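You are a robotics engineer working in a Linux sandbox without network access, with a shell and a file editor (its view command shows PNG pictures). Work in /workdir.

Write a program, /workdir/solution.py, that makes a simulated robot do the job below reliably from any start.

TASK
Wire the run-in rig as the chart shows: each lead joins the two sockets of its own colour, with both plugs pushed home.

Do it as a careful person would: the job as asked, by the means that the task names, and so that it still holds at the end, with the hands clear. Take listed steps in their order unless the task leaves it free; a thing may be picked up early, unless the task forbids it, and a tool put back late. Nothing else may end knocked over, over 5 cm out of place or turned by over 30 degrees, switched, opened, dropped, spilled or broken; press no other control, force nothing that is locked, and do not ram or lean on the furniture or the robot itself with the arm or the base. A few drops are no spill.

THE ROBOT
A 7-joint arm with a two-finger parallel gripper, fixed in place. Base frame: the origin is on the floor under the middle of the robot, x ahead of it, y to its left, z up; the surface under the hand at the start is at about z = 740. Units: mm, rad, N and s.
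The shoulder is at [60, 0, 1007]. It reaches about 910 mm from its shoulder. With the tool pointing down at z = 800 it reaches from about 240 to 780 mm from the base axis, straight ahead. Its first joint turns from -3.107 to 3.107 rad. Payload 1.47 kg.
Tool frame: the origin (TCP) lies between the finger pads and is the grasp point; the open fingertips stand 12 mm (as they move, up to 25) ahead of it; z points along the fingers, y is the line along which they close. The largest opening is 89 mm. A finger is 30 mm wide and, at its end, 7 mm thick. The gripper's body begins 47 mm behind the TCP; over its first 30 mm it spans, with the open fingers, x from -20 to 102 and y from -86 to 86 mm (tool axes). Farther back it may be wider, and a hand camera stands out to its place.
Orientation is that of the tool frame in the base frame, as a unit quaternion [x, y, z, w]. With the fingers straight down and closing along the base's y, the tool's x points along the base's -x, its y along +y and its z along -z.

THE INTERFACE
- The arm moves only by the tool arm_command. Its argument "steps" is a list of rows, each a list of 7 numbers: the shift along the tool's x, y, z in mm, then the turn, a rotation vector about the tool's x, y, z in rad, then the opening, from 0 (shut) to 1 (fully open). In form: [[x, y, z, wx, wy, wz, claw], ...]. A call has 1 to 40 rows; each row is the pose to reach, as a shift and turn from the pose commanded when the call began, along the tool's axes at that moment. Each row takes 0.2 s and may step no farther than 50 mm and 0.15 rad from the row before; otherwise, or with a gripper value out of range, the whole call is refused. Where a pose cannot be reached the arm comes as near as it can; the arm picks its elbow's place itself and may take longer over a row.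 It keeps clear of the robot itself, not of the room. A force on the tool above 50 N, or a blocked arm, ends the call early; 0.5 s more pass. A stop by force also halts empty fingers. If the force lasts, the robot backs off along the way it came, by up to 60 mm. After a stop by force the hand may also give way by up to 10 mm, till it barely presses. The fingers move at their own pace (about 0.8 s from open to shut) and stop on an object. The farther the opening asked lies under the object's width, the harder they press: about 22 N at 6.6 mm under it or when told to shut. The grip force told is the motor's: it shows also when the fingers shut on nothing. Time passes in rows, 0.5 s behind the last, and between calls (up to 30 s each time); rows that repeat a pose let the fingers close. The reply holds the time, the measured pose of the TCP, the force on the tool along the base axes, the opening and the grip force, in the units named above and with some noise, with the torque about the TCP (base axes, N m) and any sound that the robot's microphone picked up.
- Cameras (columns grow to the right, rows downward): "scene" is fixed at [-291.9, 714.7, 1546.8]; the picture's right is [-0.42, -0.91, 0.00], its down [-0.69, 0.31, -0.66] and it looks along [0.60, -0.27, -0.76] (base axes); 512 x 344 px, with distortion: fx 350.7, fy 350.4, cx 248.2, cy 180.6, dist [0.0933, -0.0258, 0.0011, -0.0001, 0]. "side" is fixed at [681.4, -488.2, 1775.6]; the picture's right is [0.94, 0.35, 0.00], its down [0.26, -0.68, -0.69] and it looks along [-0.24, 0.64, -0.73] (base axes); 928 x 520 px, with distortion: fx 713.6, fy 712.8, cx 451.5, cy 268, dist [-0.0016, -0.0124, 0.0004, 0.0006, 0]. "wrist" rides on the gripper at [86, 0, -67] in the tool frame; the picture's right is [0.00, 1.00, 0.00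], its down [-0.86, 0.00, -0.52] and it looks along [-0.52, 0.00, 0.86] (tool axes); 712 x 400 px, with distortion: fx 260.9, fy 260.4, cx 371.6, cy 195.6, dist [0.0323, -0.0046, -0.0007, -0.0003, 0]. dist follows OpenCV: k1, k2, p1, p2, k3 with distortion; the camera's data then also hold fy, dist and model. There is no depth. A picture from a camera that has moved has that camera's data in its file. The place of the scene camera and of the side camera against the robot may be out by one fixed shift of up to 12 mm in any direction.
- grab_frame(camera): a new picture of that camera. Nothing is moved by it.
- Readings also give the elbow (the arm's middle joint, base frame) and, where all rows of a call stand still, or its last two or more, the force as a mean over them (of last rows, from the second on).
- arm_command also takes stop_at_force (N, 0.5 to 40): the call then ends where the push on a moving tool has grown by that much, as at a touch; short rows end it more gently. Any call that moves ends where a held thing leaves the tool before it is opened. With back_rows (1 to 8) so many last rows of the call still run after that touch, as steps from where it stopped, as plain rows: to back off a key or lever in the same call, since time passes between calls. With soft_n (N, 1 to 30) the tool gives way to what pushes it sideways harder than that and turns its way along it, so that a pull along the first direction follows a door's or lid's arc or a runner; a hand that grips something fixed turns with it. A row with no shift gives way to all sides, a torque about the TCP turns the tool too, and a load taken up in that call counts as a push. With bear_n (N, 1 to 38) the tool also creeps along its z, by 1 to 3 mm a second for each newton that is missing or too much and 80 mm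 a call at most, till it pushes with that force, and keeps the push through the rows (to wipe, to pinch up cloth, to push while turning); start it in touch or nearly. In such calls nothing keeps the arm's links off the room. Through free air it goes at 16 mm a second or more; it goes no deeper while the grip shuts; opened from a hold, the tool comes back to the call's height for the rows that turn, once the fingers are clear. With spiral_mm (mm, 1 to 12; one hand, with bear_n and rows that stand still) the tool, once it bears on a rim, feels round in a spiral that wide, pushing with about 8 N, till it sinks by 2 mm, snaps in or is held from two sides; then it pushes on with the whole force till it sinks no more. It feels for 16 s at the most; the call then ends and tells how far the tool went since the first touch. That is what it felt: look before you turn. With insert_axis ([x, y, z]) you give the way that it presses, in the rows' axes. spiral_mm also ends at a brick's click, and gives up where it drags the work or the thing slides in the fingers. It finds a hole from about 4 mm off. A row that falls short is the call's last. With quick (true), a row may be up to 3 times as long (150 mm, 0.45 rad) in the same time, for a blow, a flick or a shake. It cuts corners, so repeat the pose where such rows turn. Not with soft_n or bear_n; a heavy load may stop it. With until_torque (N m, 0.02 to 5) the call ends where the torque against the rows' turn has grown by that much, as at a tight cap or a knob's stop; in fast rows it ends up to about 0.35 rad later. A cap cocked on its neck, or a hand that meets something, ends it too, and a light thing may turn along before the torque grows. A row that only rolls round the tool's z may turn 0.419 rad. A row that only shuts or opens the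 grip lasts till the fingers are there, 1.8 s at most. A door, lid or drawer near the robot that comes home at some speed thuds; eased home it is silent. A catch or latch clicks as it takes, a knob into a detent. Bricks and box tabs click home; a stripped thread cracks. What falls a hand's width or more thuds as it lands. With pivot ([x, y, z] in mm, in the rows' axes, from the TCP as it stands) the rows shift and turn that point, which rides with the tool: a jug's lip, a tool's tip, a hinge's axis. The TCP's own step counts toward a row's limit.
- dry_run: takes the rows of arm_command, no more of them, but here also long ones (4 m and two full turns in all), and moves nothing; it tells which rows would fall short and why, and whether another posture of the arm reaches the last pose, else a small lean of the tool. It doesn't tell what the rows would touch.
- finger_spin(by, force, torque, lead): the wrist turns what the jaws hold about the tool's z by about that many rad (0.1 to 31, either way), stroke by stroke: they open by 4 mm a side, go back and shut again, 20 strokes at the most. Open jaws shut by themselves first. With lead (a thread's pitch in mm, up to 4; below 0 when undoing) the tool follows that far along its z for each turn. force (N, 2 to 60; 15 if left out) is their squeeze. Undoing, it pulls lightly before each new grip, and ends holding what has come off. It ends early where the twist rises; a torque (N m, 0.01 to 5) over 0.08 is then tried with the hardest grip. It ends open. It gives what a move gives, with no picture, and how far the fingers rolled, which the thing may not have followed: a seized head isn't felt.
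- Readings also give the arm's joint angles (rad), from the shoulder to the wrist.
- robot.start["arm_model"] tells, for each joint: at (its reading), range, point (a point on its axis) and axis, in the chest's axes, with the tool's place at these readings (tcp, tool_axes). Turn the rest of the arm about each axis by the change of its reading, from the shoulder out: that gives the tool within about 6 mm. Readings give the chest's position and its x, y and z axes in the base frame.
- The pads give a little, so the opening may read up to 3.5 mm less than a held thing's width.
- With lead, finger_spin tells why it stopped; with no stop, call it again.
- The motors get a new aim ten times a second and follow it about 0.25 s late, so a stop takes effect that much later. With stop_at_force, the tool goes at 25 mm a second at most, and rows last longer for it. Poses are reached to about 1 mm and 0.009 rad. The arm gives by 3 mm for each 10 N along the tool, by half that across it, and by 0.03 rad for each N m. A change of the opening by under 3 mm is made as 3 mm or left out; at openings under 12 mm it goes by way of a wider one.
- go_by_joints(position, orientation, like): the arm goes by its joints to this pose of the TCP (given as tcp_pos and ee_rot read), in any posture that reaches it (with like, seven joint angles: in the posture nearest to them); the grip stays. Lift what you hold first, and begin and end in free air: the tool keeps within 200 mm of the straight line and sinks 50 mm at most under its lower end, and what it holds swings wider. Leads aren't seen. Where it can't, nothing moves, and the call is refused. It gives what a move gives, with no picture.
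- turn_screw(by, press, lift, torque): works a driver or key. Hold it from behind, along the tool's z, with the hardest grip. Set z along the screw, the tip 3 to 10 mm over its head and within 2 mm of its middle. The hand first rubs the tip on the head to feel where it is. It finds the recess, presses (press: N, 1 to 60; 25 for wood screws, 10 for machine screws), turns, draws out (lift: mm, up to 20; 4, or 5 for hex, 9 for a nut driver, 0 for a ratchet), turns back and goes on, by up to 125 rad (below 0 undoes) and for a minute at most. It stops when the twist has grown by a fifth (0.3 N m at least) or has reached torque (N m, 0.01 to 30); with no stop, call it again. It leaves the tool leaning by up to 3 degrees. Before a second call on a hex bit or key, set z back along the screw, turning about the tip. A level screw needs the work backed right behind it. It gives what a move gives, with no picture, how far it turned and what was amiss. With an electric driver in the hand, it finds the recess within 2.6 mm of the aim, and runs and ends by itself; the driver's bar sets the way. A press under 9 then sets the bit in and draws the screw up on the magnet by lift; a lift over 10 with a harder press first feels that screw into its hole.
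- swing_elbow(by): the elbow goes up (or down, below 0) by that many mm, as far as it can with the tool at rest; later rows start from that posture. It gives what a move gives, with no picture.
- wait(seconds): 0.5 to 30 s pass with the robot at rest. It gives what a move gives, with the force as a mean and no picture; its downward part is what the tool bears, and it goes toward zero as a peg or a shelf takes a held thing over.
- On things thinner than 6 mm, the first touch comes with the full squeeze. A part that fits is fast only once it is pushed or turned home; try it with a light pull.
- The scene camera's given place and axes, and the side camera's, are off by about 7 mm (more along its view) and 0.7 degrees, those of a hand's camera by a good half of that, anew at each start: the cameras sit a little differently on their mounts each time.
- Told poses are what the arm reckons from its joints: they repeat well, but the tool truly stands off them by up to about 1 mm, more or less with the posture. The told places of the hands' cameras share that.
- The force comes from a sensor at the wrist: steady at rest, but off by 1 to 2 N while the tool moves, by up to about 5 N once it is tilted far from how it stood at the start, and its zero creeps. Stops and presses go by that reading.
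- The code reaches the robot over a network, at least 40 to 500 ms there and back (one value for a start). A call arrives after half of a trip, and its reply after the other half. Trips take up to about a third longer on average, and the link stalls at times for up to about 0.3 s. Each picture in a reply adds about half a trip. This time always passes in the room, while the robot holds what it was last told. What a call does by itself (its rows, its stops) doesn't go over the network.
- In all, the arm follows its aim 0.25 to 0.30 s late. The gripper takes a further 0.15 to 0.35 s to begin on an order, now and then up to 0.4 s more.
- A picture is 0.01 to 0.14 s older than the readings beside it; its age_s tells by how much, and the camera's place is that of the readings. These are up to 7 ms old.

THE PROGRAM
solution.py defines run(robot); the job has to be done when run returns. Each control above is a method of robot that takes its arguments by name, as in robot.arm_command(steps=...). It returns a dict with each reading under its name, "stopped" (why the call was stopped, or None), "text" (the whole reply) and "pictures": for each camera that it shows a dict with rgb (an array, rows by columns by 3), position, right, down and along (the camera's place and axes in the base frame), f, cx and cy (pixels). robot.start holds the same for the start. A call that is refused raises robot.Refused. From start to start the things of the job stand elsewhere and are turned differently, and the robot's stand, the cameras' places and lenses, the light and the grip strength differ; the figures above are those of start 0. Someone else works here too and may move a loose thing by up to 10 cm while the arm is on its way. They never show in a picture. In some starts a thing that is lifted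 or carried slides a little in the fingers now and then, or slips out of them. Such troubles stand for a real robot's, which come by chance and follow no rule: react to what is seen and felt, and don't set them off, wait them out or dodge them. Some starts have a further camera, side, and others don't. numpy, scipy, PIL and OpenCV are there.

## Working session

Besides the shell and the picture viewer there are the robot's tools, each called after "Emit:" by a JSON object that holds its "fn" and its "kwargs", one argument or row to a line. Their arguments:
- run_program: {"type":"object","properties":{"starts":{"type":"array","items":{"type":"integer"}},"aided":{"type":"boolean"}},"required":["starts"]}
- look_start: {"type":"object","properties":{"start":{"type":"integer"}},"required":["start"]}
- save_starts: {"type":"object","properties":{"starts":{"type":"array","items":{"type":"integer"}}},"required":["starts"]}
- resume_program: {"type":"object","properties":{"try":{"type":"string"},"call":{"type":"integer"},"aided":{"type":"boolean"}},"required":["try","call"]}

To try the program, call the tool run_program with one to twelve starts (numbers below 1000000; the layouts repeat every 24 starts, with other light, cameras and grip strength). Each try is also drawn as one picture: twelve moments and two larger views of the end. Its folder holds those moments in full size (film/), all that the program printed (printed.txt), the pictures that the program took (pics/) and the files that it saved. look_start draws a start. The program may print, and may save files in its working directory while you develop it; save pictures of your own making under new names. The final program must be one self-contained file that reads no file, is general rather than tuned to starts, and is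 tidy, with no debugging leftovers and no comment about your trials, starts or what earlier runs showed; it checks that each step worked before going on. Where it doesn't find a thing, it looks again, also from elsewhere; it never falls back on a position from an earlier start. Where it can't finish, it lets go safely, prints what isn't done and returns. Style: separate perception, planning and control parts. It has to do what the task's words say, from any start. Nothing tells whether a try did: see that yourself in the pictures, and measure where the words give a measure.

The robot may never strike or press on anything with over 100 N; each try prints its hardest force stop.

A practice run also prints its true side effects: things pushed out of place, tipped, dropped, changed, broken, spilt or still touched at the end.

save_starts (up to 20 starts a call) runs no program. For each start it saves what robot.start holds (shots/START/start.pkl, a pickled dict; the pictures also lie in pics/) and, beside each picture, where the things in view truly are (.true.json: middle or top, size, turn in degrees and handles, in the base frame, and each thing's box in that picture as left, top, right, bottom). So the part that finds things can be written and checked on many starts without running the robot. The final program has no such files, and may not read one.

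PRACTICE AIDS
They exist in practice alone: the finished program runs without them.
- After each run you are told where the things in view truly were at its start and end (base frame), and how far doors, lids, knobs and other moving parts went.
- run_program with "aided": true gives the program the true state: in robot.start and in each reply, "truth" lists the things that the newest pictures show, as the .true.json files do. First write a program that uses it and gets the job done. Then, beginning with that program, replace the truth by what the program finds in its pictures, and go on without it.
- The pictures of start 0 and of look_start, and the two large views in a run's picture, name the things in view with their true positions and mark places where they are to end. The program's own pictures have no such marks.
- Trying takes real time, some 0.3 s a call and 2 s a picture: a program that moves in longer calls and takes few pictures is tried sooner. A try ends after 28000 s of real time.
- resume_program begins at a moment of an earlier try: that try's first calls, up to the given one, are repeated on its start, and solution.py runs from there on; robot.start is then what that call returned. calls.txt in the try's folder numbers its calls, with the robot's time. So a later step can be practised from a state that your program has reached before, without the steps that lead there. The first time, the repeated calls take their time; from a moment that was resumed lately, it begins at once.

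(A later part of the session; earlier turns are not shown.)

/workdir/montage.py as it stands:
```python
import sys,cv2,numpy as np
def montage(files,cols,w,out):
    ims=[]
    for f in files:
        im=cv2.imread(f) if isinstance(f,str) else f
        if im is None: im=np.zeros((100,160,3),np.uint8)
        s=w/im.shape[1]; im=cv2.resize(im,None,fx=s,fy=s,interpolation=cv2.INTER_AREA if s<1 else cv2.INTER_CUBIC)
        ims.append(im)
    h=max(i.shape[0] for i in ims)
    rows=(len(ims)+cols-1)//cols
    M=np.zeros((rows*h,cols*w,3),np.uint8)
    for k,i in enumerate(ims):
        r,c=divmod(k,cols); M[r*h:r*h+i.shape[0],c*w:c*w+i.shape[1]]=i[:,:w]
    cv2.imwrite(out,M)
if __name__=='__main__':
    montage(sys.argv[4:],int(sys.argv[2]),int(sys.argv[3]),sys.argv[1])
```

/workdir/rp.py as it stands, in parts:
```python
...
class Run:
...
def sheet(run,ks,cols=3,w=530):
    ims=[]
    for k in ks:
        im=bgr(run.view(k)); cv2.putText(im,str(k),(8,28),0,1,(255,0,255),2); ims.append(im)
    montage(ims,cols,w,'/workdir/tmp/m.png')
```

```bash
cd /workdir; cut -c1-250 runs/008_start1/printed.txt | grep -v "picture\|calibrate" | head -260
```

```text
  15.6    loose *red [-197.4  289.     6.5] h46 0.98 | *red [-127.7  188.5    6.5] h47 0.98 | *bla [-105.8  246.9    6.5] h11 0.95 | *bla [-86.  133.2   6.5] h12 0.86 | *yel [-48.8  84.1   6.5] h-25 0.95 | *yel [-99.3 -20.2   6.5] h-26 0.94 | *gre [-
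  15.6    loose *red [-127.4  188.5    6.9] h47 0.98 | *yel [-47.7  83.6   6.5] h-25 0.95 ; kept 8
  15.6    loose *red [-127.6  188.5    7. ] h47 0.99 | *bla [-106.1  246.5    7. ] h11 0.98 | *bla [-85.9 133.1   6.7] h11 0.92 | *yel [-48.3  83.6   6.5] h-25 0.97 | *yel [-106.5  -16.9    6.4] h157 0.53 | *gre [-179.6   15.3    7.3] h6 0.98 | *gre 
  15.6    loose *bla [-85.4 133.    6.3] h11 0.98 | *yel [-48.4  83.7   6.7] h-25 0.98 | *yel [-97.9 -21.    6.5] h-25 0.94 | *blu [ -16.4 -296.2    6.4] h-31 0.97 ; kept 6
  15.6    loose *gre [-167.1 -100.3    6.9] h6 0.98 | *blu [ -77.3 -395.     6.5] h-32 0.89 | *blu [ -16.8 -295.6    6.6] h-31 0.81 ; kept 7
  15.6 MOVE ('green', '[-167.1 -100.3    6.9] h6', '0.98', 8)
  15.6    pick ('body', 'set 8', 26.0, 1.5, 'lean 0', 'direct', '0.0 0.5', '[0.7 0.3 0.  2.3 0.  0.5 2.9]')
  53.1    by joints [0.668, -0.024, 0.03, 2.149, -0.005, 1.018, 2.946]
  54.5    loose *gre [-167.  -100.2    6.5] h6 0.99 | *gre [-180.1   14.8    6.7] h6 0.99 ; kept 8
  54.5    pick ('body', 'set 8', 26.0, 1.5, 'lean 0', 'direct', '0.0 0.0', '[0.7 0.3 0.  2.3 0.  0.5 2.9]')
  62.0    grasp [-7.8 -0.  20.3] 12.9
  74.2    pin [-0.  -0.6 -0.1]
  74.2    hole [ 0.  -0.2 -0.1]
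  78.5    depth [ 5.3  0.  -0.1] F [-5.3  0.8  2.1]
  80.7    SOUND heard 'snap'
  81.7    depth [17.1  0.2 -0.1] F [-0.4  0.1 -0.3]
  84.8    gap 8 -0.4
  84.8    loose *blu [ -16.2 -296.2    6.7] h-31 0.99 | *blu [ -76.8 -395.     6.7] h-30 0.98 ; kept 7
  84.8 MOVE ('yellow', '[-97.9 -21.    6.5] h-25', '0.94', 7)
  84.8    pick ('body', 'set 8', 26.0, 1.5, 'lean 0', 'direct', '0.0 0.7', '[ 1.9  1.  -1.2  1.9  1.1  1.   3. ]')
  91.5    loose *yel [-48.6  83.4   6.9] h-25 0.98 | *yel [-96.8 -21.4   6.6] h-25 0.93 ; kept 7
  91.5    pick ('body', 'set 8', 26.0, 1.5, 'lean 0', 'direct', '0.0 0.7', '[ 1.9  1.  -1.2  1.9  1.1  1.   3. ]')
  99.4    grasp [-7.7 -0.  20.3] 13.2
 111.6    pin [ 0.8 -0.8  0.7]
 111.6    hole [ 0.  -0.1 -0.2]
 115.8    depth [ 5.5 -0.1  0.1] F [-4.4  1.7  1.2]
 118.0    SOUND heard 'snap'
 119.1    depth [17.4 -0.1 -0. ] F [-0.5  0.2 -0.3]
 122.1    gap 7 0.0
 122.1    loose *yel [-56.1  54.8   6.8] h42 0.98 | *blu [ -16.7 -295.6    6.6] h-31 0.98 ; kept 6
 122.1 MOVE ('yellow', '[-56.1  54.8   6.8] h42', '0.98', 4)
 122.1    pick ('body', 'set 8', 26.0, 1.5, 'lean 0', 'direct', '0.0 0.1', '[1.  0.6 0.  1.8 0.  0.7 2.6]')
 130.5    loose *yel [-55.4  55.5   6.5] h42 0.98 ; kept 7
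 130.5    pick ('body', 'set 8', 26.0, 1.5, 'lean 0', 'direct', '0.0 0.1', '[1.  0.6 0.  1.8 0.  0.7 2.6]')
 137.1    grasp [-8.  -0.  20.3] 12.9
 146.6    pin [ 0.2 -0.4  0.5]
 146.6    hole [ 0.  -0.  -0.3]
 150.8    depth [5.8 0.1 0.1] F [-5.2  0.1  1.1]
 153.0    SOUND heard 'snap'
 154.1    depth [17.7  0.3  0. ] F [-1.1 -0.3 -0.9]
 157.3    gap 4 -0.3
 157.3    loose *bla [-85.6 132.2   7.2] h12 0.98 | *gre [-88.1 -81.    7.2] h33 0.98 ; kept 5
 157.3 MOVE ('green', '[-88.1 -81.    7.2] h33', '0.98', 5)
 157.3    pick ('body', 'set 8', 26.0, 1.5, 'lean 0', 'direct', '0.0 0.1', '[0.7 0.5 0.  2.  0.  0.7 2.5]')
 162.0    loose *gre [-87.4 -80.8   6.6] h32 0.99 ; kept 6
 162.0    pick ('body', 'set 8', 26.0, 1.5, 'lean 0', 'direct', '0.0 0.1', '[0.7 0.5 0.  2.  0.  0.7 2.5]')
 168.7    grasp [-8.1  0.  20.9] 13.2
 176.7    pin [-1.2 -0.4 -0.9]
 176.7    hole [-0.   0.1 -0.2]
 181.0    depth [ 5.4  0.2 -0. ] F [-4.5  0.1  1. ]
 183.3    SOUND heard 'snap'
 184.3    depth [17.9  0.1 -1.4] F [-1.1 -0.1 -0.9]
 187.3    gap 5 -0.7
 187.3    loose *bla [-85.4 132.5   6.7] h11 0.97 ; kept 5
 187.3 MOVE ('black', '[-85.4 132.5   6.7] h11', '0.97', 3)
 187.3    pick ('body', 'set 8', 26.0, 1.5, 'lean 0', 'direct', '0.0 0.5', '[ 1.6  0.7 -0.5  1.8  0.5  0.8  3. ]')
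 191.4    loose *bla [-105.9  246.9    6.5] h10 0.98 | *bla [-85.5 133.3   6.4] h11 0.88 ; kept 4
 191.4    pick ('body', 'set 8', 26.0, 1.5, 'lean 0', 'direct', '0.0 0.5', '[ 1.6  0.7 -0.5  1.8  0.5  0.8  3. ]')
 198.9    grasp [-8.2 -0.  20.2] 12.9
 207.1    pin [ 0.6 -0.8  0.6]
 207.1    hole [ 0.  -0.1 -0.4]
 211.4    depth [ 0.6 -0.   0. ] F [-18.6  -1.6   6.6]
 211.4    depth [ 0.6 -0.   0. ] F [-18.6  -1.6   6.6]
 213.8    pin [0.4 0.4 0.5]
 213.8    hole [-0.   0.3 -0.1]
 218.1    depth [ 5.6 -0.1  0.3] F [-5.4 -0.1  1.7]
 220.3    SOUND heard 'snap'
 221.3    depth [17.2  0.  -0. ] F [-0.6  0.2 -0.6]
 224.4    gap 3 -0.4
 224.4    loose  ; kept 5
 224.4 MOVE ('red', '[-127.6  188.5    7. ] h47', '0.99', 2)
 224.4    pick ('body', 'set 8', 26.0, 1.5, 'lean 0', 'direct', '0.0 0.5', '[1.2 0.5 0.  1.9 0.  0.7 2.8]')
 228.5    loose *red [-120.4  192.2    6.9] h49 0.99 | *red [-197.5  289.2    6.8] h45 0.99 ; kept 3
 228.5    pick ('body', 'set 8', 26.0, 1.5, 'lean 0', 'direct', '0.0 0.5', '[1.2 0.6 0.  1.9 0.  0.7 2.7]')
 235.2    grasp [-8.4 -0.  20.5] 13.2
 244.8    pin [ 0.6 -0.4  0.3]
 244.8    hole [-0.   0.3 -0.4]
 249.0    depth [0.9 0.1 0.2] F [-18.2  -2.4   6.9]
 249.0    depth [0.9 0.1 0.2] F [-18.2  -2.4   6.9]
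 251.6    pin [-0.   0.   0.4]
 251.6    hole [-0.   0.3 -0.4]
 255.8    depth [-0.1  0.3 -0.1] F [-19.8  -1.8   7.3]
 255.8    depth [-0.1  0.3 -0.1] F [-19.8  -1.8   7.3]
 258.3    pin [-0.2 -0.2  0.6]
 258.3    hole [-0.   0.2 -0.5]
 264.1    STOP call 112 stopped in row 6: it sank and bears again, or is held from two sides; the commanded pose is now the measured one [-0.9, -0.2, -0.4] 12.9
 264.1    SPIRAL
 264.1    depth [11.5 -0.   0.7] F [-0.8  0.5 -0.4]
 266.1    SOUND heard 'snap'
 267.1    depth [17.   0.1  0.1] F [-0.5  0.1 -1. ]
 270.1    gap 2 -0.2
 270.1    loose  ; kept 4
 270.1 MOVE ('black', '[-105.9  246.9    6.5] h10', '0.74', 1)
 270.1    pick ('body', 'set 8', 26.0, 1.5, 'lean 0', 'direct', '0.0 0.5', '[ 1.3  0.7  0.   1.7  0.   0.8 -2.8]')
 280.6    by joints [1.105, 0.475, 0.281, 1.501, -0.134, 1.19, -2.704]
 282.0    loose *bla [-100.6  248.     6.5] h32 0.84 ; kept 3
 282.0    pick ('body', 'set 8', 26.0, 1.5, 'lean 0', 'direct', '0.0 0.5', '[ 1.1  0.7  0.3  1.6 -0.3  0.8 -3. ]')
 284.8    loose *bla [-100.3  248.1    6.5] h32 0.97 ; kept 3
 284.8    pick ('body', 'set 8', 26.0, 1.5, 'lean 0', 'direct', '0.0 0.0', '[ 1.1  0.7  0.3  1.6 -0.3  0.8 -3. ]')
 293.5    grasp [-8.6 -0.  20.2] 12.9
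 301.9    pin [ 1.  -0.8  0.4]
 301.9    hole [-0.   0.1 -0.2]
 306.2    depth [ 5.1 -0.2  0.1] F [-4.4 -1.6  1.7]
 308.4    SOUND heard 'snap'
 309.4    depth [17.3 -0.  -0. ] F [-0.8 -0.4 -0.2]
 312.5    gap 1 -0.5
 312.5    loose  ; kept 3
 312.5 MOVE ('red', '[-197.5  289.2    6.8] h45', '0.74', 0)
 312.5    pick ('body', 'set 8', 26.0, 1.5, 'lean 0', 'direct', '0.0 0.1', '[ 1.   0.6  0.5  1.9 -0.4  0.7 -3. ]')
 315.2    loose *red [-194.1  290.7    7.1] h75 0.99 ; kept 2
 315.2    pick ('body', 'set 8', 26.0, 1.5, 'lean 0', 'STAGE', '0.0 4.5', '[1.5 0.6 0.  1.9 0.  0.7 2.5]')
 324.7    by joints [1.435, 0.293, 0.028, 1.745, -0.009, 1.103, 2.506]
 326.1    loose *red [-194.   291.1    7. ] h75 0.98 ; kept 2
 326.1    pick ('body', 'set 8', 26.0, 1.5, 'lean 0', 'STAGE', '0.0 3.5', '[1.5 0.6 0.  1.9 0.  0.7 2.5]')
 332.7    grasp [-8.  -0.  20.4] 12.9
 336.7    set down [-188.   200.    26.9] h-180
 341.6    SHORT call 147
 348.9    SHORT call 151
 348.9    loose *red [-181.1  225.5    6.9] h47 0.98 ; kept 2
 348.9 MOVE ('red', '[-181.1  225.5    6.9] h47', '0.98', 0)
 348.9    pick ('body', 'set 8', 26.0, 1.5, 'lean 0', 'direct', '0.0 0.8', '[ 0.7  0.6  0.7  2.  -0.6  0.7 -3. ]')
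 351.9    SHORT call 153
 359.5    by joints [0.302, 0.464, 1.216, 1.857, -0.473, 1.159, -3.063]
 360.9    loose *red [-181.   226.     6.9] h47 0.99 ; kept 2
 360.9    pick ('body', 'set 8', 26.0, 1.5, 'lean 0', 'direct', '0.0 0.3', '[ 0.7  0.6  0.7  2.  -0.6  0.7 -3. ]')
 367.5    grasp [-7.8 -0.  20.3] 13.2
 378.7    pin [ 1.2 -0.4  0.7]
 378.7    hole [-0.  0.  0.]
 382.9    depth [ 5.4  0.2 -0.2] F [-4.  -1.3  1.5]
 385.1    SOUND heard 'snap'
 386.1    depth [17.7  0.4 -0.2] F [-0.2 -0.4 -0.5]
 389.2    gap 0 -0.4
 389.2    loose  ; kept 2
 389.2 MOVE ('blue', '[ -76.8 -395.     6.7] h-30', '0.98', 6)
 389.2    pick ('body', 'set 8', 26.0, 1.5, 'lean 0', 'direct', '0.5 0.7', '[-0.   0.8  0.3  1.5 -0.3  0.9 -3. ]')
 393.8    loose *blu [ -77.  -395.2    6.7] h-32 0.99 | *blu [ -17.2 -296.1    7. ] h-32 0.99 ; kept 0
 393.8    pick ('body', 'set 8', 26.0, 1.5, 'lean 0', 'direct', '0.0 0.1', '[ 0.   0.8  0.3  1.5 -0.3  0.9 -3. ]')
 400.5    grasp [-7.9 -0.  20.2] 12.9
 418.9    pin [-1.  -0.6  0.1]
 418.9    hole [ 0.  -0.2 -0.7]
 423.3    depth [ 5.3 -0.  -0.4] F [-4.5 -0.4  1.2]
 425.5    SOUND heard 'snap'
 426.5    depth [17.3 -0.  -0.2] F [-0.7 -0.3 -0.5]
 429.6    gap 6 -0.5
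 429.6    loose  ; kept 1
 429.6 MOVE ('blue', '[ -17.2 -296.1    7. ] h-32', '0.74', 9)
 429.6    pick ('cord', 'set 50', 26.0, 0.8, 'lean 0', 'STAGE', '6.0 6.0', '[ 0.4  0.7  0.   1.6  0.   0.8 -2.9]')
 433.6    loose  ; kept 1
Trying again: a blue plug is not where it was seen
 435.9    loose *blu [  -3.5 -271.9    6.6] h-33 0.99 ; kept 0
 435.9 search ['blue'] True
 435.9 MOVE ('blue', '[  -3.5 -271.9    6.6] h-33', '0.99', 9)
 435.9    pick ('cord', 'set 90', 26.0, 0.8, 'lean 0', 'STAGE', '7.9 7.9', '[ 0.5  0.6  0.   1.8  0.   0.7 -3. ]')
 438.8    loose *blu [  -3.7 -272.     6.7] h-33 0.99 ; kept 0
 438.8    pick ('cord', 'set 90', 26.0, 0.8, 'lean 0', 'STAGE', '7.9 7.9', '[ 0.5  0.6  0.   1.8  0.   0.7 -3. ]')
 445.4    grasp [-0.2 -0.  19.5] 3.3
 449.5    set down [-145.2 -220.    26. ] h-180
 460.2    loose *blu [ -57.8 -216.1    6.6] h0 0.99 ; kept 0
 460.2 MOVE ('blue', '[ -57.8 -216.1    6.6] h0', '0.99', 9)
 460.2    pick ('body', 'set 8', 26.0, 1.5, 'lean 0', 'direct', '1.5 2.0', '[0.5 0.6 0.  1.8 0.  0.8 2.9]')
 469.2    by joints [0.606, 0.305, -0.119, 1.73, 0.042, 1.108, 2.822]
 470.7    loose *blu [ -58.  -216.1    6.9] h0 0.99 ; kept 0
 470.7    pick ('body', 'set 15', 19.0, 1.5, 'lean 0', 'direct', '2.6 2.6', '[0.5 0.6 0.  1.8 0.  0.7 2.9]')
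 476.2    STOP call 205 force [-0.2, -0.5, 3.0] 19.1
 478.8    loose *blu [ -58.  -216.     6.7] h0 0.99 ; kept 0
Trying again: missed a blue plug
 478.8 MOVE ('blue', '[ -58.  -216.     6.7] h0', '0.99', 9)
 478.8    pick ('body', 'set 8', 26.0, 5.3, 'lean 0', 'direct', '2.7 2.7', '[0.5 0.6 0.  1.8 0.  0.8 2.9]')
 482.0    loose *blu [ -58.1 -216.4    6.9] h0 0.99 ; kept 0
 482.0    pick ('body', 'set 8', 26.0, 5.3, 'lean 0', 'direct', '2.7 2.7', '[0.5 0.6 0.  1.8 0.  0.8 2.9]')
 486.1    STOP call 212 force [-1.9, -1.4, -0.7] 26.4
 488.7    loose *blu [ -57.6 -216.3    6.7] h0 0.99 ; kept 0
Trying again: missed a blue plug
 488.7 MOVE ('blue', '[ -57.6 -216.3    6.7] h0', '0.99', 9)
 488.7    pick ('body', 'set 8', 26.0, 5.3, 'lean 0', 'direct', '5.7 5.7', '[0.5 0.6 0.  1.8 0.  0.8 2.9]')
 491.4    loose *blu [ -58.  -216.3    6.9] h0 0.99 ; kept 0
 491.4    pick ('body', 'set 8', 26.0, 5.3, 'lean 0', 'direct', '5.7 5.7', '[0.5 0.6 0.  1.8 0.  0.8 2.9]')
 499.2    loose *blu [ -57.9 -216.2    6.9] h0 0.99 ; kept 0
Trying again: missed a blue plug
 499.2 MOVE ('blue', '[ -57.9 -216.2    6.9] h0', '0.99', 9)
 499.2    pick ('end', 'set 23', 26.0, 1.5, 'lean 0', 'STAGE', '5.5 5.5', '[0.5 0.6 0.  1.8 0.  0.7 2.9]')
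 502.1    loose *blu [ -58.1 -216.1    6.8] h0 1.00 ; kept 0
 502.1    pick ('end', 'set 23', 26.0, 1.5, 'lean 0', 'STAGE', '5.9 5.9', '[0.5 0.6 0.  1.8 0.  0.7 2.9]')
 506.9    STOP call 226 force [0.7, 0.2, 2.4] 26.4
 508.9    grasp [-19.7  -0.   26.9] 12.9
 513.2    set down [-129.7 -240.    33.4] h-180
 520.9    STOP call 230 force [0.0, 0.1, -0.2] 12.9
 524.0    loose *blu [-113.7 -246.2    6.8] h-34 0.99 ; kept 0
 524.0 MOVE ('blue', '[-113.7 -246.2    6.8] h-34', '0.99', 9)
 524.0    pick ('body', 'set 8', 26.0, 1.5, 'lean 0', 'direct', '0.2 0.5', '[ 1.1  0.7 -0.7  1.9  0.6  0.8  3. ]')
 527.2    loose *blu [-113.9 -246.5    6.8] h-34 0.99 ; kept 0
 527.2    pick ('body', 'set 8', 26.0, 1.5, 'lean 0', 'direct', '0.2 0.4', '[ 1.1  0.7 -0.7  1.9  0.6  0.8  3. ]')
 535.6    grasp [-8.9  0.  20.4] 13.2
 544.1    pin [ 0.2 -0.8  0.3]
 544.1    hole [-0.   0.1 -0.1]
 548.4    depth [ 1.  -0.3 -0.6] F [-16.2   3.8   6.8]
 548.4    depth [ 1.  -0.3 -0.6] F [-16.2   3.8   6.8]
 550.8    pin [1.  0.5 0.9]
 550.8    hole [-0.   0.4  0.1]
 555.0    depth [ 1.2 -0.4 -0.4] F [-16.    3.9   6.7]
 555.0    depth [ 1.2 -0.4 -0.4] F [-16.    3.9   6.7]
 557.5    pin [-0.6  0.2  0.4]
 557.5    hole [-0.   0.3  0. ]
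 563.0    STOP call 253 stopped in row 6: it sank and bears again, or is held from two sides; the commanded pose is now the measured one [-0.3, -1.3, -1.0] 12.9
 563.0    SPIRAL
 563.0    depth [11.   0.2  1. ] F [-1.1 -0.7 -1. ]
 565.0    SOUND heard 'snap'
 566.0    depth [16.5  0.1  0.5] F [-0.8 -0.1 -0.7]
 569.0    gap 9 -0.3
 569.0    loose  ; kept 0
 569.0 MOVE None
 571.3    gap 8 0.0
 571.3    gap 9 -0.1
 571.3    gap 7 -0.4
 573.5    gap 4 -0.6
 573.5    gap 5 -0.2
 573.5    gap 6 -0.6
 575.5    gap 2 -0.2
 575.5    gap 3 -0.1
 584.8    by joints [1.056, 0.487, 0.283, 1.484, -0.14, 1.189, -2.571]
 586.2    gap 0 -0.3
 586.2    gap 1 -0.6
All ten plugs are home.
```

View /workdir/runs/008_start1/film.png

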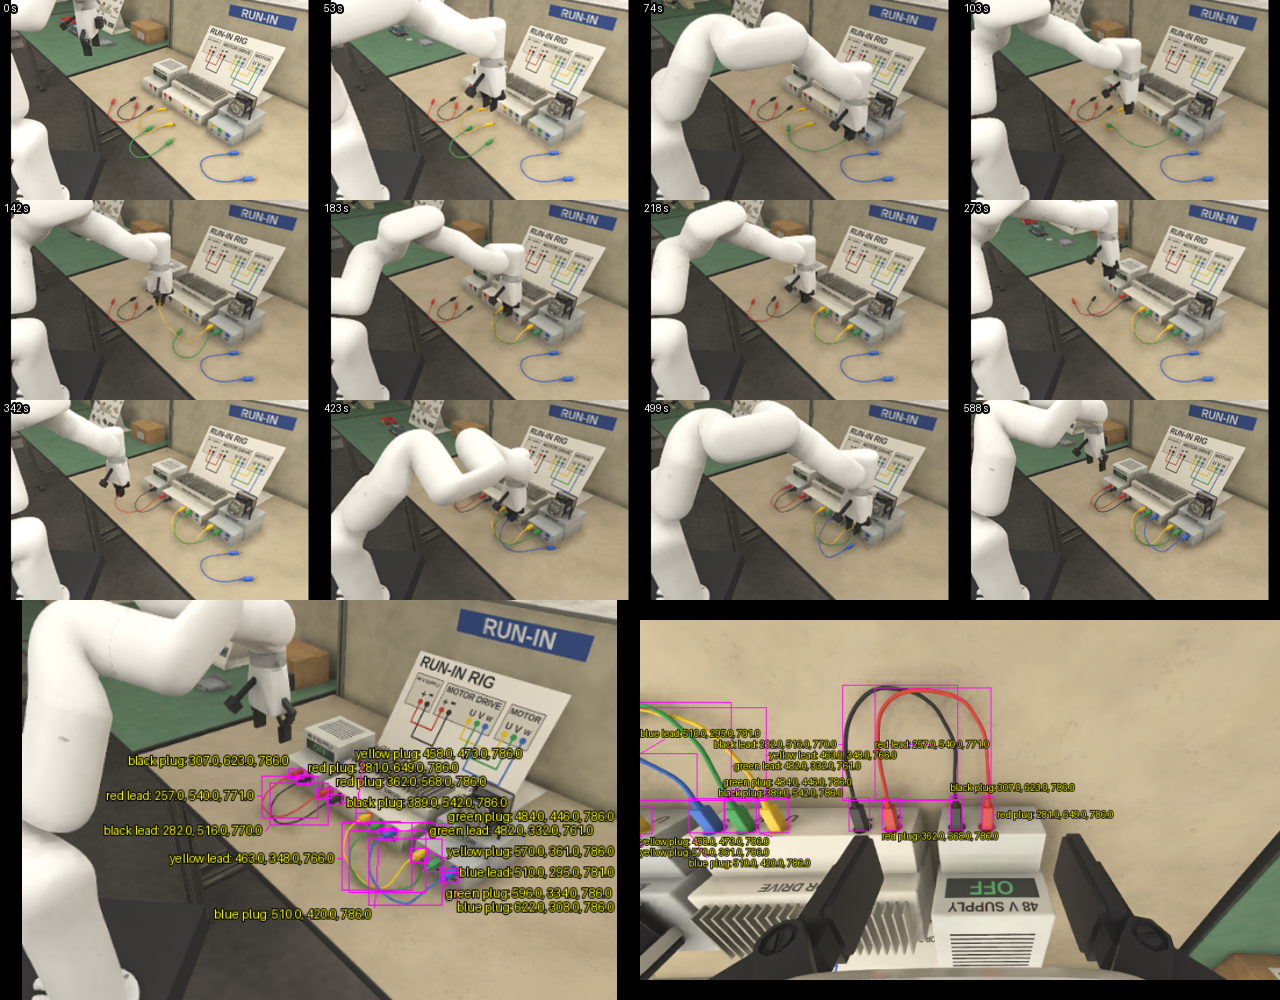

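```bash
cd /workdir && cut -c1-330 runs/008_start4/printed.txt | grep -v "calibrate\|hole\|heard" | sed -e 's/    */ /g' | awk '/picture/{pic=$3; next} {print (pic?"p" pic " ":"") $0; pic=""}' | head -230
```

```text
p5   14.8 loose *red [-145.7  203.5 6.6] h-14 0.97 | *bla [-76.5 258.9 6.5] h25 0.95 | *bla [-28.8 153.1 6.5] h24 0.77 | *yel [-35.9 -10.1 6.5] h17 0.90 | *yel [  -0.9 -121.8 6.5] h14 0.71 | *gre [-148.9  -99.3 6.4] h17 0.87 | *gre [-111.6 -208.9 6.6] h17 0.71 | *blu [ -18.2 -424.4 6.5] h-22 0.51 ; kept 0
  14.8 loose *red [-120.4  320.8 6.8] h-11 0.98 | *red [-145.3  203.5 6.8] h-15 0.98 | *bla [-29.5 153.6 6.5] h24 0.95 | *bla [-76.6 259. 6.5] h24 0.95 ; kept 5
  14.8 loose *bla [-29.1 153.2 6.6] h24 0.95 | *bla [-76.3 259.1 6.6] h25 0.91 | *yel [-35.5 -10. 6.6] h16 0.98 | *gre [-149.7  -99.2 6.3] h21 0.98 | *gre [-111.7 -207.9 6.9] h20 0.97 ; kept 4
  14.8 loose *bla [-28.9 153.6 6.5] h24 0.94 | *yel [-35.7  -9.8 6.7] h17 0.98 | *yel [  -0.7 -121.8 6.5] h14 0.73 | *gre [-148.9  -98.3 6.9] h18 0.98 | *gre [-111.3 -207.6 7.1] h22 0.89 | *blu [  25.5 -317.8 6.4] h-24 0.72 | *blu [ -18.5 -424.8 6.5] h-24 0.61 ; kept 3
  14.8 loose *gre [-111.9 -208.4 6.5] h19 0.98 | *gre [-149.5  -98.5 6.5] h20 0.98 | *blu [ -19.9 -423.8 6.6] h-24 0.60 ; kept 7
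  14.8 MOVE ('green', '[-111.9 -208.4 6.5] h19', '0.98', 8)
  14.8 pick ('body', 'set 8', 26.0, 1.5, 'lean 0', 'direct', '0.0 0.5', '[ 0.1  0.6 -0. 1.8 -0. 0.7  2.2]')
  49.3 by joints [0.145, 0.38, -0.017, 1.625, 0.01, 1.138, 2.154]
p6   50.8 loose *gre [-111.2 -208.1 6.8] h19 0.98 | *gre [-149.5  -98.7 6.8] h19 0.98 ; kept 8
  50.8 pick ('body', 'set 8', 26.0, 1.5, 'lean 0', 'direct', '0.4 0.4', '[ 0.1  0.6 -0. 1.8 -0. 0.7  2.2]')
  58.4 grasp [-7.9 -0.  20.3] 13.2
p7   67.0 pin [-0.2 -0.8  0.4]
  71.7 depth [ 5.4  0.2 -0.2] F [-4.7  2.3  1.7]
  75.2 depth [17.4  0.2 -0. ] F [-1. 0.8 -0.5]
p8   78.4 gap 8 -0.3
  78.4 loose *yel [-36.1  -9.9 6.9] h17 0.98 | *yel [  -1.3 -120.1 6.4] h18 0.73 | *blu [ -19.3 -422.8 6.6] h-21 0.97 | *blu [  25.2 -316.7 6.6] h-23 0.90 ; kept 5
  78.4 MOVE ('yellow', '[-36.1  -9.9 6.9] h17', '0.98', 4)
  78.4 pick ('body', 'set 8', 26.0, 1.5, 'lean 0', 'direct', '0.0 0.0', '[ 0.5  0.6 -0. 1.9 -0. 0.7  2.6]')
p9   84.4 loose *yel [-35.7 -10. 6.9] h17 0.98 | *yel [  -1.3 -121.3 6.3] h15 0.74 ; kept 7
  84.4 pick ('body', 'set 15', 26.0, 1.5, 'lean 0', 'direct', '0.7 0.7', '[ 0.5  0.5 -0. 1.9 -0. 0.7  2.6]')
  93.6 grasp [-15.2  -0. 20.6] 12.7
p10  102.1 pin [-0.6 -1.2 -0.3]
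 106.9 depth [ 5.4 -0.1  0.1] F [-5.2  0.7  2. ]
 110.4 depth [17.4 -0.1 -0.6] F [-3. 0.4  1.3]
p11  113.6 gap 4 0.3
 113.6 loose *bla [-29.2 152.6 6.5] h24 0.93 | *yel [ 0.7 -121.2 6.4] h5 0.73 ; kept 6
 113.6 MOVE ('green', '[-149.5  -98.7 6.8] h19', '0.73', 5)
 113.6 pick ('body', 'set 8', 26.0, 1.5, 'lean 0', 'direct', '0.0 0.0', '[ 0.3  0.4 -0. 2.2 -0. 0.6  2.3]')
p12  117.8 loose *gre [-148.9  -96.1 6.6] h41 0.98 ; kept 7
 117.8 pick ('body', 'set 8', 26.0, 1.5, 'lean 0', 'direct', '0.0 0.5', '[ 0.3  0.4 -0. 2.2 -0. 0.6  1.9]')
p13  120.1 loose *gre [-148.5  -95.8 6.6] h41 0.99 ; kept 7
 120.1 pick ('body', 'set 8', 26.0, 1.5, 'lean 0', 'direct', '0.0 0.0', '[ 0.3  0.4 -0. 2.2 -0. 0.6  1.9]')
 127.9 grasp [-8.1  0.  20.1] 13.2
p14  138.5 pin [ 0.1 -0.6  0.4]
 143.2 depth [5.4 0.3 0.3] F [-4. 0.6  1.7]
 146.6 depth [17.7  0.3  0.1] F [-1.  -0.1 -0.7]
p15  149.9 gap 5 -0.4
 149.9 loose *bla [-29.2 153.2 6.3] h23 0.85 | *yel [ 0.5 -120.9 6.4] h5 0.73 ; kept 5
 149.9 MOVE ('black', '[-29.2 153.2 6.3] h23', '0.85', 3)
 149.9 pick ('body', 'set 15', 26.0, 1.5, 'lean 0', 'direct', '0.7 0.7', '[ 0.8  0.5 -0. 2.  -0. 0.7  2.8]')
p16  156.9 loose *bla [-76.5 258. 6.9] h24 0.90 | *bla [-28.7 152.7 6.5] h23 0.70 ; kept 5
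 156.9 pick ('body', 'set 15', 26.0, 1.5, 'lean 0', 'direct', '0.7 0.7', '[ 0.8  0.5 -0. 2.  -0. 0.7  2.7]')
 164.7 grasp [-15.7 0. 20.6] 13.2
p17  174.9 pin [ 2.2 -0.8  1.8]
 179.5 depth [ 5.1  0.1 -0.7] F [-4.2 -0.1  1.1]
 186.7 depth [18. 0.3 -3.2] F [-0.1 -0.4 -0.2]
p18  189.9 gap 3 5.2
p19  202.8 gap 3 0.0
 202.8 loose *bla [-78.2 257.6 6.7] h19 0.75 ; kept 5
 202.8 MOVE ('black', '[-78.2 257.6 6.7] h19', '0.75', 1)
 202.8 pick ('body', 'set 8', 26.0, 1.5, 'lean 0', 'direct', '0.0 0.2', '[ 1.1  0.4 -0.1  2.1  0.1  0.6  3. ]')
p20  209.8 loose *bla [-77.4 258.3 6.8] h20 0.99 ; kept 5
 209.8 pick ('body', 'set 8', 26.0, 1.5, 'lean 0', 'direct', '0.0 0.2', '[ 1.1  0.4 -0.1  2.1  0. 0.6  3. ]')
 218.9 grasp [-8.7  0.  20.6] 12.7
 222.4 STOP call 90 stopped in row 4: the held thing left the tool; the commanded pose is now the measured one [0.3, 0.0, 0.5] 0.0
p21  225.7 loose *red [-126.3  198.3 7.2] h-14 0.98 | *red [-119.9  320.4 7. ] h-10 0.98 | *bla [-57.  243.5 6.6] h11 0.92 ; kept 3
Trying again: a plug slipped out of the fingers
 225.7 MOVE ('red', '[-119.9  320.4 7. ] h-10', '0.98', 0)
 225.7 pick ('body', 'set 8', 26.0, 1.5, 'lean 0', 'direct', '0.0 0.5', '[ 1.2  0.4 -0. 2.2 -0. 0.6 -2.6]')
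 237.8 by joints [0.766, 0.086, 0.415, 2.03, -0.042, 1.035, -2.539]
p22  239.4 loose *red [-120.2  320.7 6.9] h-12 0.98 | *red [-127.1  198.4 6.8] h-14 0.98 ; kept 4
 239.4 pick ('body', 'set 8', 26.0, 1.5, 'lean 0', 'direct', '0.0 0.0', '[ 1.2  0.4 -0. 2.2 -0. 0.6 -2.5]')
 247.1 grasp [-7.8  0.  19.7] 13.2
p23  257.6 pin [ 0.5 -1.2  0.6]
 262.3 depth [5.3 0.1 0.1] F [-3.9 -1.1  1.8]
 265.7 depth [17.5  0.  -0.1] F [-0.2 -0.4 -0.8]
p24  269.2 gap 0 -0.4
 269.2 loose *bla [-57.2 243.8 6.5] h11 0.93 ; kept 4
 269.2 MOVE ('red', '[-127.1  198.4 6.8] h-14', '0.73', 2)
 269.2 pick ('body', 'set 8', 26.0, 5.3, 'lean 0', 'direct', '1.2 1.3', '[ 0.9  0.3 -0. 2.3 -0. 0.5 -2.8]')
p25  273.1 loose *red [-127. 198.5 6.8] h-14 0.98 ; kept 4
 273.1 pick ('body', 'set 8', 26.0, 5.3, 'lean 0', 'direct', '1.2 1.3', '[ 0.9  0.3 -0. 2.3 -0. 0.5 -2.8]')
 280.4 grasp [-8.1  0.  24.2] 13.2
p26  290.5 pin [ 0.8 -0.8  0.3]
 295.1 depth [ 0.7 -0.1 -0.1] F [-14.2  -0.2 7.3]
 295.1 depth [ 0.7 -0.1 -0.1] F [-14.2  -0.2 7.3]
p27  297.8 pin [0.  0.3 0.6]
 302.4 depth [ 0.6  0.3 -0.2] F [-17.3 0.2 9.4]
 302.4 depth [ 0.6  0.3 -0.2] F [-17.3 0.2 9.4]
p28  305.1 pin [ 0.6 -0.6  0.9]
 310.8 STOP call 130 stopped in row 6: it sank and bears again, or is held from two sides; the commanded pose is now the measured one [-1.3, -1.6, -0.1] 12.7
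 310.8 SPIRAL
 310.8 depth [12.  -0.2  0.3] F [-2.1 -0.2 -0.1]
 313.8 depth [17.4  0.1  0.5] F [-2.7 -1.1 -0.6]
p29  316.9 gap 2 -0.2
 316.9 loose *bla [-57.1 242.6 6.7] h18 0.86 ; kept 3
 316.9 MOVE ('black', '[-57.1 242.6 6.7] h18', '0.86', 1)
 316.9 pick ('body', 'set 8', 26.0, 1.5, 'lean 0', 'direct', '0.8 1.0', '[ 0.5  0.5  0.5  2.  -0.4  0.7 -3. ]')
p30  323.4 loose *bla [-56.5 243.4 6.5] h18 0.96 ; kept 3
 323.4 pick ('end', 'set 23', 26.0, 5.3, 'lean 0', 'STAGE', '6.7 6.8', '[ 0.5  0.5  0.5  2.1 -0.4  0.7 -3. ]')
 331.3 grasp [-22.5 0. 24.3] 13.2
 335.8 set down [-202.5  140. 30.8] h-180
 340.8 STOP call 142 force [1.8, 3.3, -2.8] 12.7
 345.6 STOP call 144 force [-0.1, -0.6, 0.9] 12.7
p31  348.8 loose *bla [-117.1  202.5 6.5] h26 0.94 ; kept 3
 348.8 MOVE ('blue', '[ -19.3 -422.8 6.6] h-21', '0.97', 9)
 348.8 pick ('body', 'set 8', 26.0, 1.5, 'lean 22', 'STAGE', '0.0 5.5', '[-0.1  1.1  0.1  1. 0.1  0.7  2.6]')
 362.5 by joints [0.005, 0.745, -0.201, 1.178, 0.417, 0.929, 2.402]
p32  364.0 loose *blu [  24.8 -316.7 7.2] h-23 0.98 | *blu [ -19.6 -423.5 6.9] h-23 0.93 ; kept 2
 364.0 pick ('body', 'set 8', 26.0, 1.5, 'lean 22', 'STAGE', '0.0 5.0', '[-0.1  1.1  0.1  1. 0.1  0.7  2.6]')
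 372.8 grasp [-6.1 -0.  29.3] 13.2
 378.6 set down [-126.6 -160. 31.4] h-180
 394.3 STOP call 157 force [-0.7, 0.7, 1.6] 12.7
p33  397.5 loose *blu [ -59.5 -252.7 6.8] h-74 0.98 ; kept 3
 397.5 MOVE ('blue', '[ -59.5 -252.7 6.8] h-74', '0.98', 9)
 397.5 pick ('body', 'set 8', 26.0, 1.5, 'lean 0', 'STAGE', '0.0 4.0', '[ 0.1  0.8 -0. 1.4 -0. 0.9 -2.5]')
 408.8 by joints [-0.066, 0.541, 0.243, 1.398, -0.131, 1.22, -2.447]
p34  410.5 loose *blu [ -60.3 -252.3 6.9] h-74 0.99 ; kept 3
 410.5 pick ('body', 'set 8', 26.0, 1.5, 'lean 0', 'STAGE', '0.0 3.5', '[ 0.1  0.8 -0. 1.4 -0. 0.9 -2.5]')
 418.7 grasp [-8.3 -0.  20. ] 12.7
 423.8 set down [-151.8 -235.3 26.5] h145
p35  435.2 loose *blu [-153.6 -253.4 7.1] h-50 0.99 | *blu [-133.2 -150.4 7.6] h-96 0.76 ; kept 2
 435.2 MOVE ('blue', '[-153.6 -253.4 7.1] h-50', '0.99', 9)
 435.2 pick ('body', 'set 8', 26.0, 1.5, 'lean 0', 'direct', '0.0 0.6', '[ 0.5  0.7 -0.5  1.8  0.4  0.8  3. ]')
 448.8 by joints [0.749, 0.503, -0.881, 1.648, 0.417, 1.189, 2.993]
p36  450.3 loose *blu [-154.  -253.4 7.3] h-50 0.99 | *blu [-133.9 -150.2 8.4] h-96 0.76 ; kept 2
 450.3 pick ('body', 'set 8', 26.0, 1.5, 'lean 0', 'direct', '0.2 0.3', '[ 0.5  0.7 -0.5  1.8  0.4  0.8  3. ]')
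p37  462.4 loose *blu [-154.2 -253.7 7.1] h-50 0.99 | *blu [-134.  -150.6 7.9] h-95 0.78 ; kept 2
Trying again: missed a blue plug
 462.4 MOVE ('blue', '[-154.2 -253.7 7.1] h-50', '0.99', 9)
 462.4 pick ('body', 'set 15', 26.0, 1.5, 'lean 0', 'direct', '0.7 0.8', '[ 0.5  0.6 -0.5  1.8  0.4  0.8  3. ]')
p38  470.9 loose *blu [-154.3 -253.7 7.2] h-50 0.99 | *blu [-133.5 -150.9 8.4] h-97 0.77 ; kept 2
 470.9 pick ('body', 'set 15', 26.0, 1.5, 'lean 0', 'direct', '1.1 1.3', '[ 0.5  0.6 -0.5  1.8  0.4  0.8  3. ]')
 480.1 grasp [-15. 0. 20.8] 13.2
p39  490.2 pin [ 4.6 -1.2  0.1]
 492.9 set down [-160.  -220. 27.3] h-180
p40  504.2 loose *blu [-156.3 -240.5 7. ] h-30 0.97 | *blu [-128.  -162.8 7.4] h-91 0.86 ; kept 2
 504.2 MOVE ('blue', '[-156.3 -240.5 7. ] h-30', '0.97', 9)
 504.2 pick ('body', 'set 8', 26.0, 1.5, 'lean 0', 'direct', '0.6 0.6', '[ 0. 0.6 -0. 1.9 -0. 0.7  2.9]')
p41  507.6 loose *blu [-156.6 -240.8 7.3] h-29 0.99 | *blu [-128.5 -163.4 7.7] h-92 0.87 ; kept 2
 507.6 pick ('body', 'set 8', 26.0, 1.5, 'lean 0', 'direct', '0.3 0.3', '[ 0. 0.6 -0. 1.9 -0. 0.7  2.9]')
p42  519.0 loose *blu [-155.8 -243.1 7. ] h-61 0.98 | *blu [-128.3 -167.6 7.6] h-89 0.84 ; kept 2
Trying again: missed a blue plug
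 519.0 MOVE ('blue', '[-155.8 -243.1 7. ] h-61', '0.98', 9)
 519.0 pick ('body', 'set 8', 26.0, 1.5, 'lean 0', 'direct', '0.0 0.4', '[ 0.8  0.8 -0.8  1.8  0.8  0.9  3. ]')
p43  524.2 loose *blu [-156.3 -242.6 7.3] h-61 0.99 | *blu [-129.2 -167.8 7.7] h-83 0.90 ; kept 2
 524.2 pick ('body', 'set 8', 26.0, 1.5, 'lean 0', 'direct', '0.4 0.8', '[ 0.8  0.8 -0.8  1.8  0.8  0.9  3. ]')
p44  536.2 loose *blu [-156.5 -242.6 7.1] h-62 0.99 | *blu [-129.1 -167.9 7.2] h-83 0.90 ; kept 2
Trying again: missed a blue plug
 536.2 MOVE ('blue', '[-156.5 -242.6 7.1] h-62', '0.99', 9)
 536.2 pick ('body', 'set 15', 26.0, 1.5, 'lean 0', 'direct', '0.7 1.1', '[ 0.8  0.8 -0.9  1.8  0.8  0.9  3. ]')
p45  542.4 loose *blu [-156.6 -242.4 7.2] h-62 0.99 | *blu [-129.2 -167.8 7.6] h-83 0.91 ; kept 2
 542.4 pick ('body', 'set 15', 26.0, 1.5, 'lean 0', 'direct', '0.7 1.1', '[ 0.8  0.8 -0.9  1.8  0.8  0.9  3. ]')
 550.4 grasp [-14.7  -0. 19.9] 13.2
p46  560.5 pin [ 1.4 -1.2 -1.8]
 565.2 depth [ 5.1 -0.2 -0.1] F [-4.5  1.8  1.6]
 568.7 depth [18.3 -0.4 -2.3] F [-0.8  0.4 -0.3]
p47  571.9 gap 9 -0.3
 571.9 loose *yel [ 0.3 -119.6 6.4] h8 0.73 | *blu [ -82.6 -170.1 8.1] h-10 0.86 ; kept 1
 571.9 MOVE ('yellow', '[ 0.3 -119.6 6.4] h8', '0.73', 7)
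 571.9 pick ('cord', 'set 50', 26.0, 0.8, 'lean 0', 'STAGE', '6.0 6.0', '[ 0.3  0.7 -0. 1.7 -0. 0.8  2.8]')
p48  576.4 loose *yel [ 1.3 -120.6 6.5] h6 0.73 ; kept 2
 576.4 pick ('cord', 'set 50', 26.0, 0.8, 'lean 0', 'STAGE', '6.0 6.0', '[ 0.3  0.7 -0. 1.7 -0. 0.8  2.8]')
 583.9 grasp [-0.3 -0.  19.3] 3.2
 589.3 set down [-180.3  -80. 25.8] h-180
 600.1 STOP call 236 force [-0.4, 0.6, 1.7] 3.2
p49  603.3 loose *yel [-97.3 -79.9 6.4] h95 0.92 ; kept 2
 603.3 MOVE ('yellow', '[-97.3 -79.9 6.4] h95', '0.92', 7)
 603.3 pick ('body', 'set 8', 26.0, 5.3, 'lean 0', 'direct', '1.2 1.2', '[ 0.3  0.5 -0. 2.  -0. 0.7  1. ]')
p50  613.5 loose *yel [-98.1 -76.8 6.5] h92 0.70 ; kept 2
 613.5 pick ('body', 'set 8', 26.0, 1.5, 'lean 0', 'direct', '0.0 0.0', '[ 0.3  0.5 -0. 2.  -0. 0.6  1.1]')
 619.2 STOP call 243 force [0.4, 0.8, 1.9] 24.4
 621.4 grasp [-8.1 -0.  22.9] 13.2
p51  630.9 pin [-9.8  0.  -5.8]
 633.8 set down [-188.1  -80. 29.4] h-180
 644.6 STOP call 250 force [-0.1, 0.0, 0.0] 12.7
p52  647.9 loose *yel [-175.8  -83.5 6.6] h-28 0.69 ; kept 2
 647.9 MOVE ('blue', '[ -82.6 -170.1 8.1] h-10', '0.86', 6)
 647.9 pick ('body', 'set 8', 26.0, 5.3, 'lean 0', 'direct', '1.9 1.9', '[ 0.2  0.6 -0. 1.8 -0. 0.7  2.7]')
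Traceback (most recent call last):
  File "solution.py", line 1455, in run
 _W[0] = Wiring(rec); undone = _W[0].do()
 ~~~~~~~~^^
  File "solution.py", line 1384, in do
 self.wire(*move)
 ~~~~~~~~~^^^^^^^
  File "solution.py", line 1341, in wire
 pick = self.approach(plug, socket)
  File "solution.py", line 1178, in approach
 view, expected = self.look(), plug
 ~~~~~~~~~^^
  File "solution.py", line 1094, in look
pself.arm.pose,  ~~~~~~~~~~~~~~~~^^
 ~~~~~~~~~~~~~~~~~~~~~^^^^^^^^^^^^^^^^
  File "solution.py", line 1411, in call
 if _T[0] - s.start['t'] > LIMIT: raise TimeoutError('watchdog')
 ^^^^^^^^^^^^^^^^^^^^^^^^^^^^^^
TimeoutError: watchdog
Traceback (most recent call last):
  File "solution.py", line 1455, in run
 _W[0] = Wiring(rec); undone = _W[0].do()
 ~~~~~~~~^^
  File "solution.py", line 1384, in do
 self.wire(*move)
 ~~~~~~~~~^^^^^^^
  File "solution.py", line 1341, in wire
 pick = self.approach(plug, socket)
  File "solution.py", line 1178, in approach
 view, expected = self.look(), plug
 ~~~~~~~~~^^
  File "solution.py", line 1094, in look
pself.arm.pose,  ~~~~~~~~~~~~~~~~^^
 ~~~~~~~~~~~~~~~~~~~~~^^^^^^^^^^^^^^^^
  File "solution.py", line 1411, in call
 if _T[0] - s.start['t'] > LIMIT: raise TimeoutError('watchdog')
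 ^^^^^^^^^^^^^^^^^^^^^^^^^^^^^^
TimeoutError: watchdog
```

View /workdir/runs/008_start4/film.png

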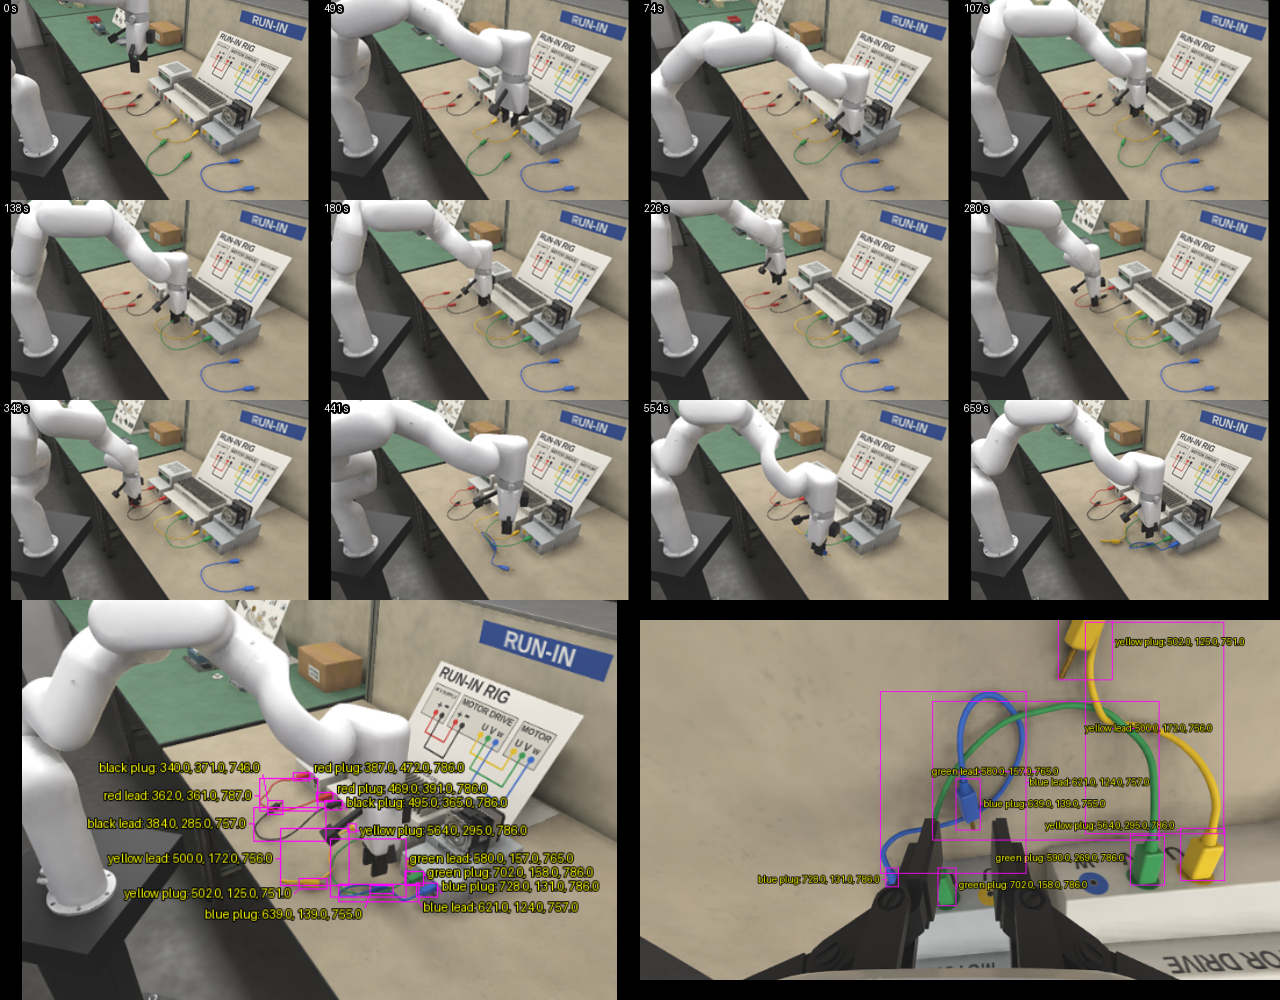

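```bash
cd /workdir && python3 -c "
from rp import *
R=Run('008_start4'); sheet(R,[30,31,32,33,35,36,38,39,41,44,47,49,50,51,52],3,620)
for c in (176,177,178,179,180,181,182):
    n,kw,r=R.log[c]; print(c,n,r.get('opening'),r.get('tcp_pos'),r.get('contact_force'))
"
```

```text
Traceback (most recent call last):
  File "<string>", line 5, in <module>
    n,kw,r=R.log[c]; print(c,n,r.get('opening'),r.get('tcp_pos'),r.get('contact_force'))
           ~~~~~^^^
TypeError: 'NoneType' object is not subscriptable
```

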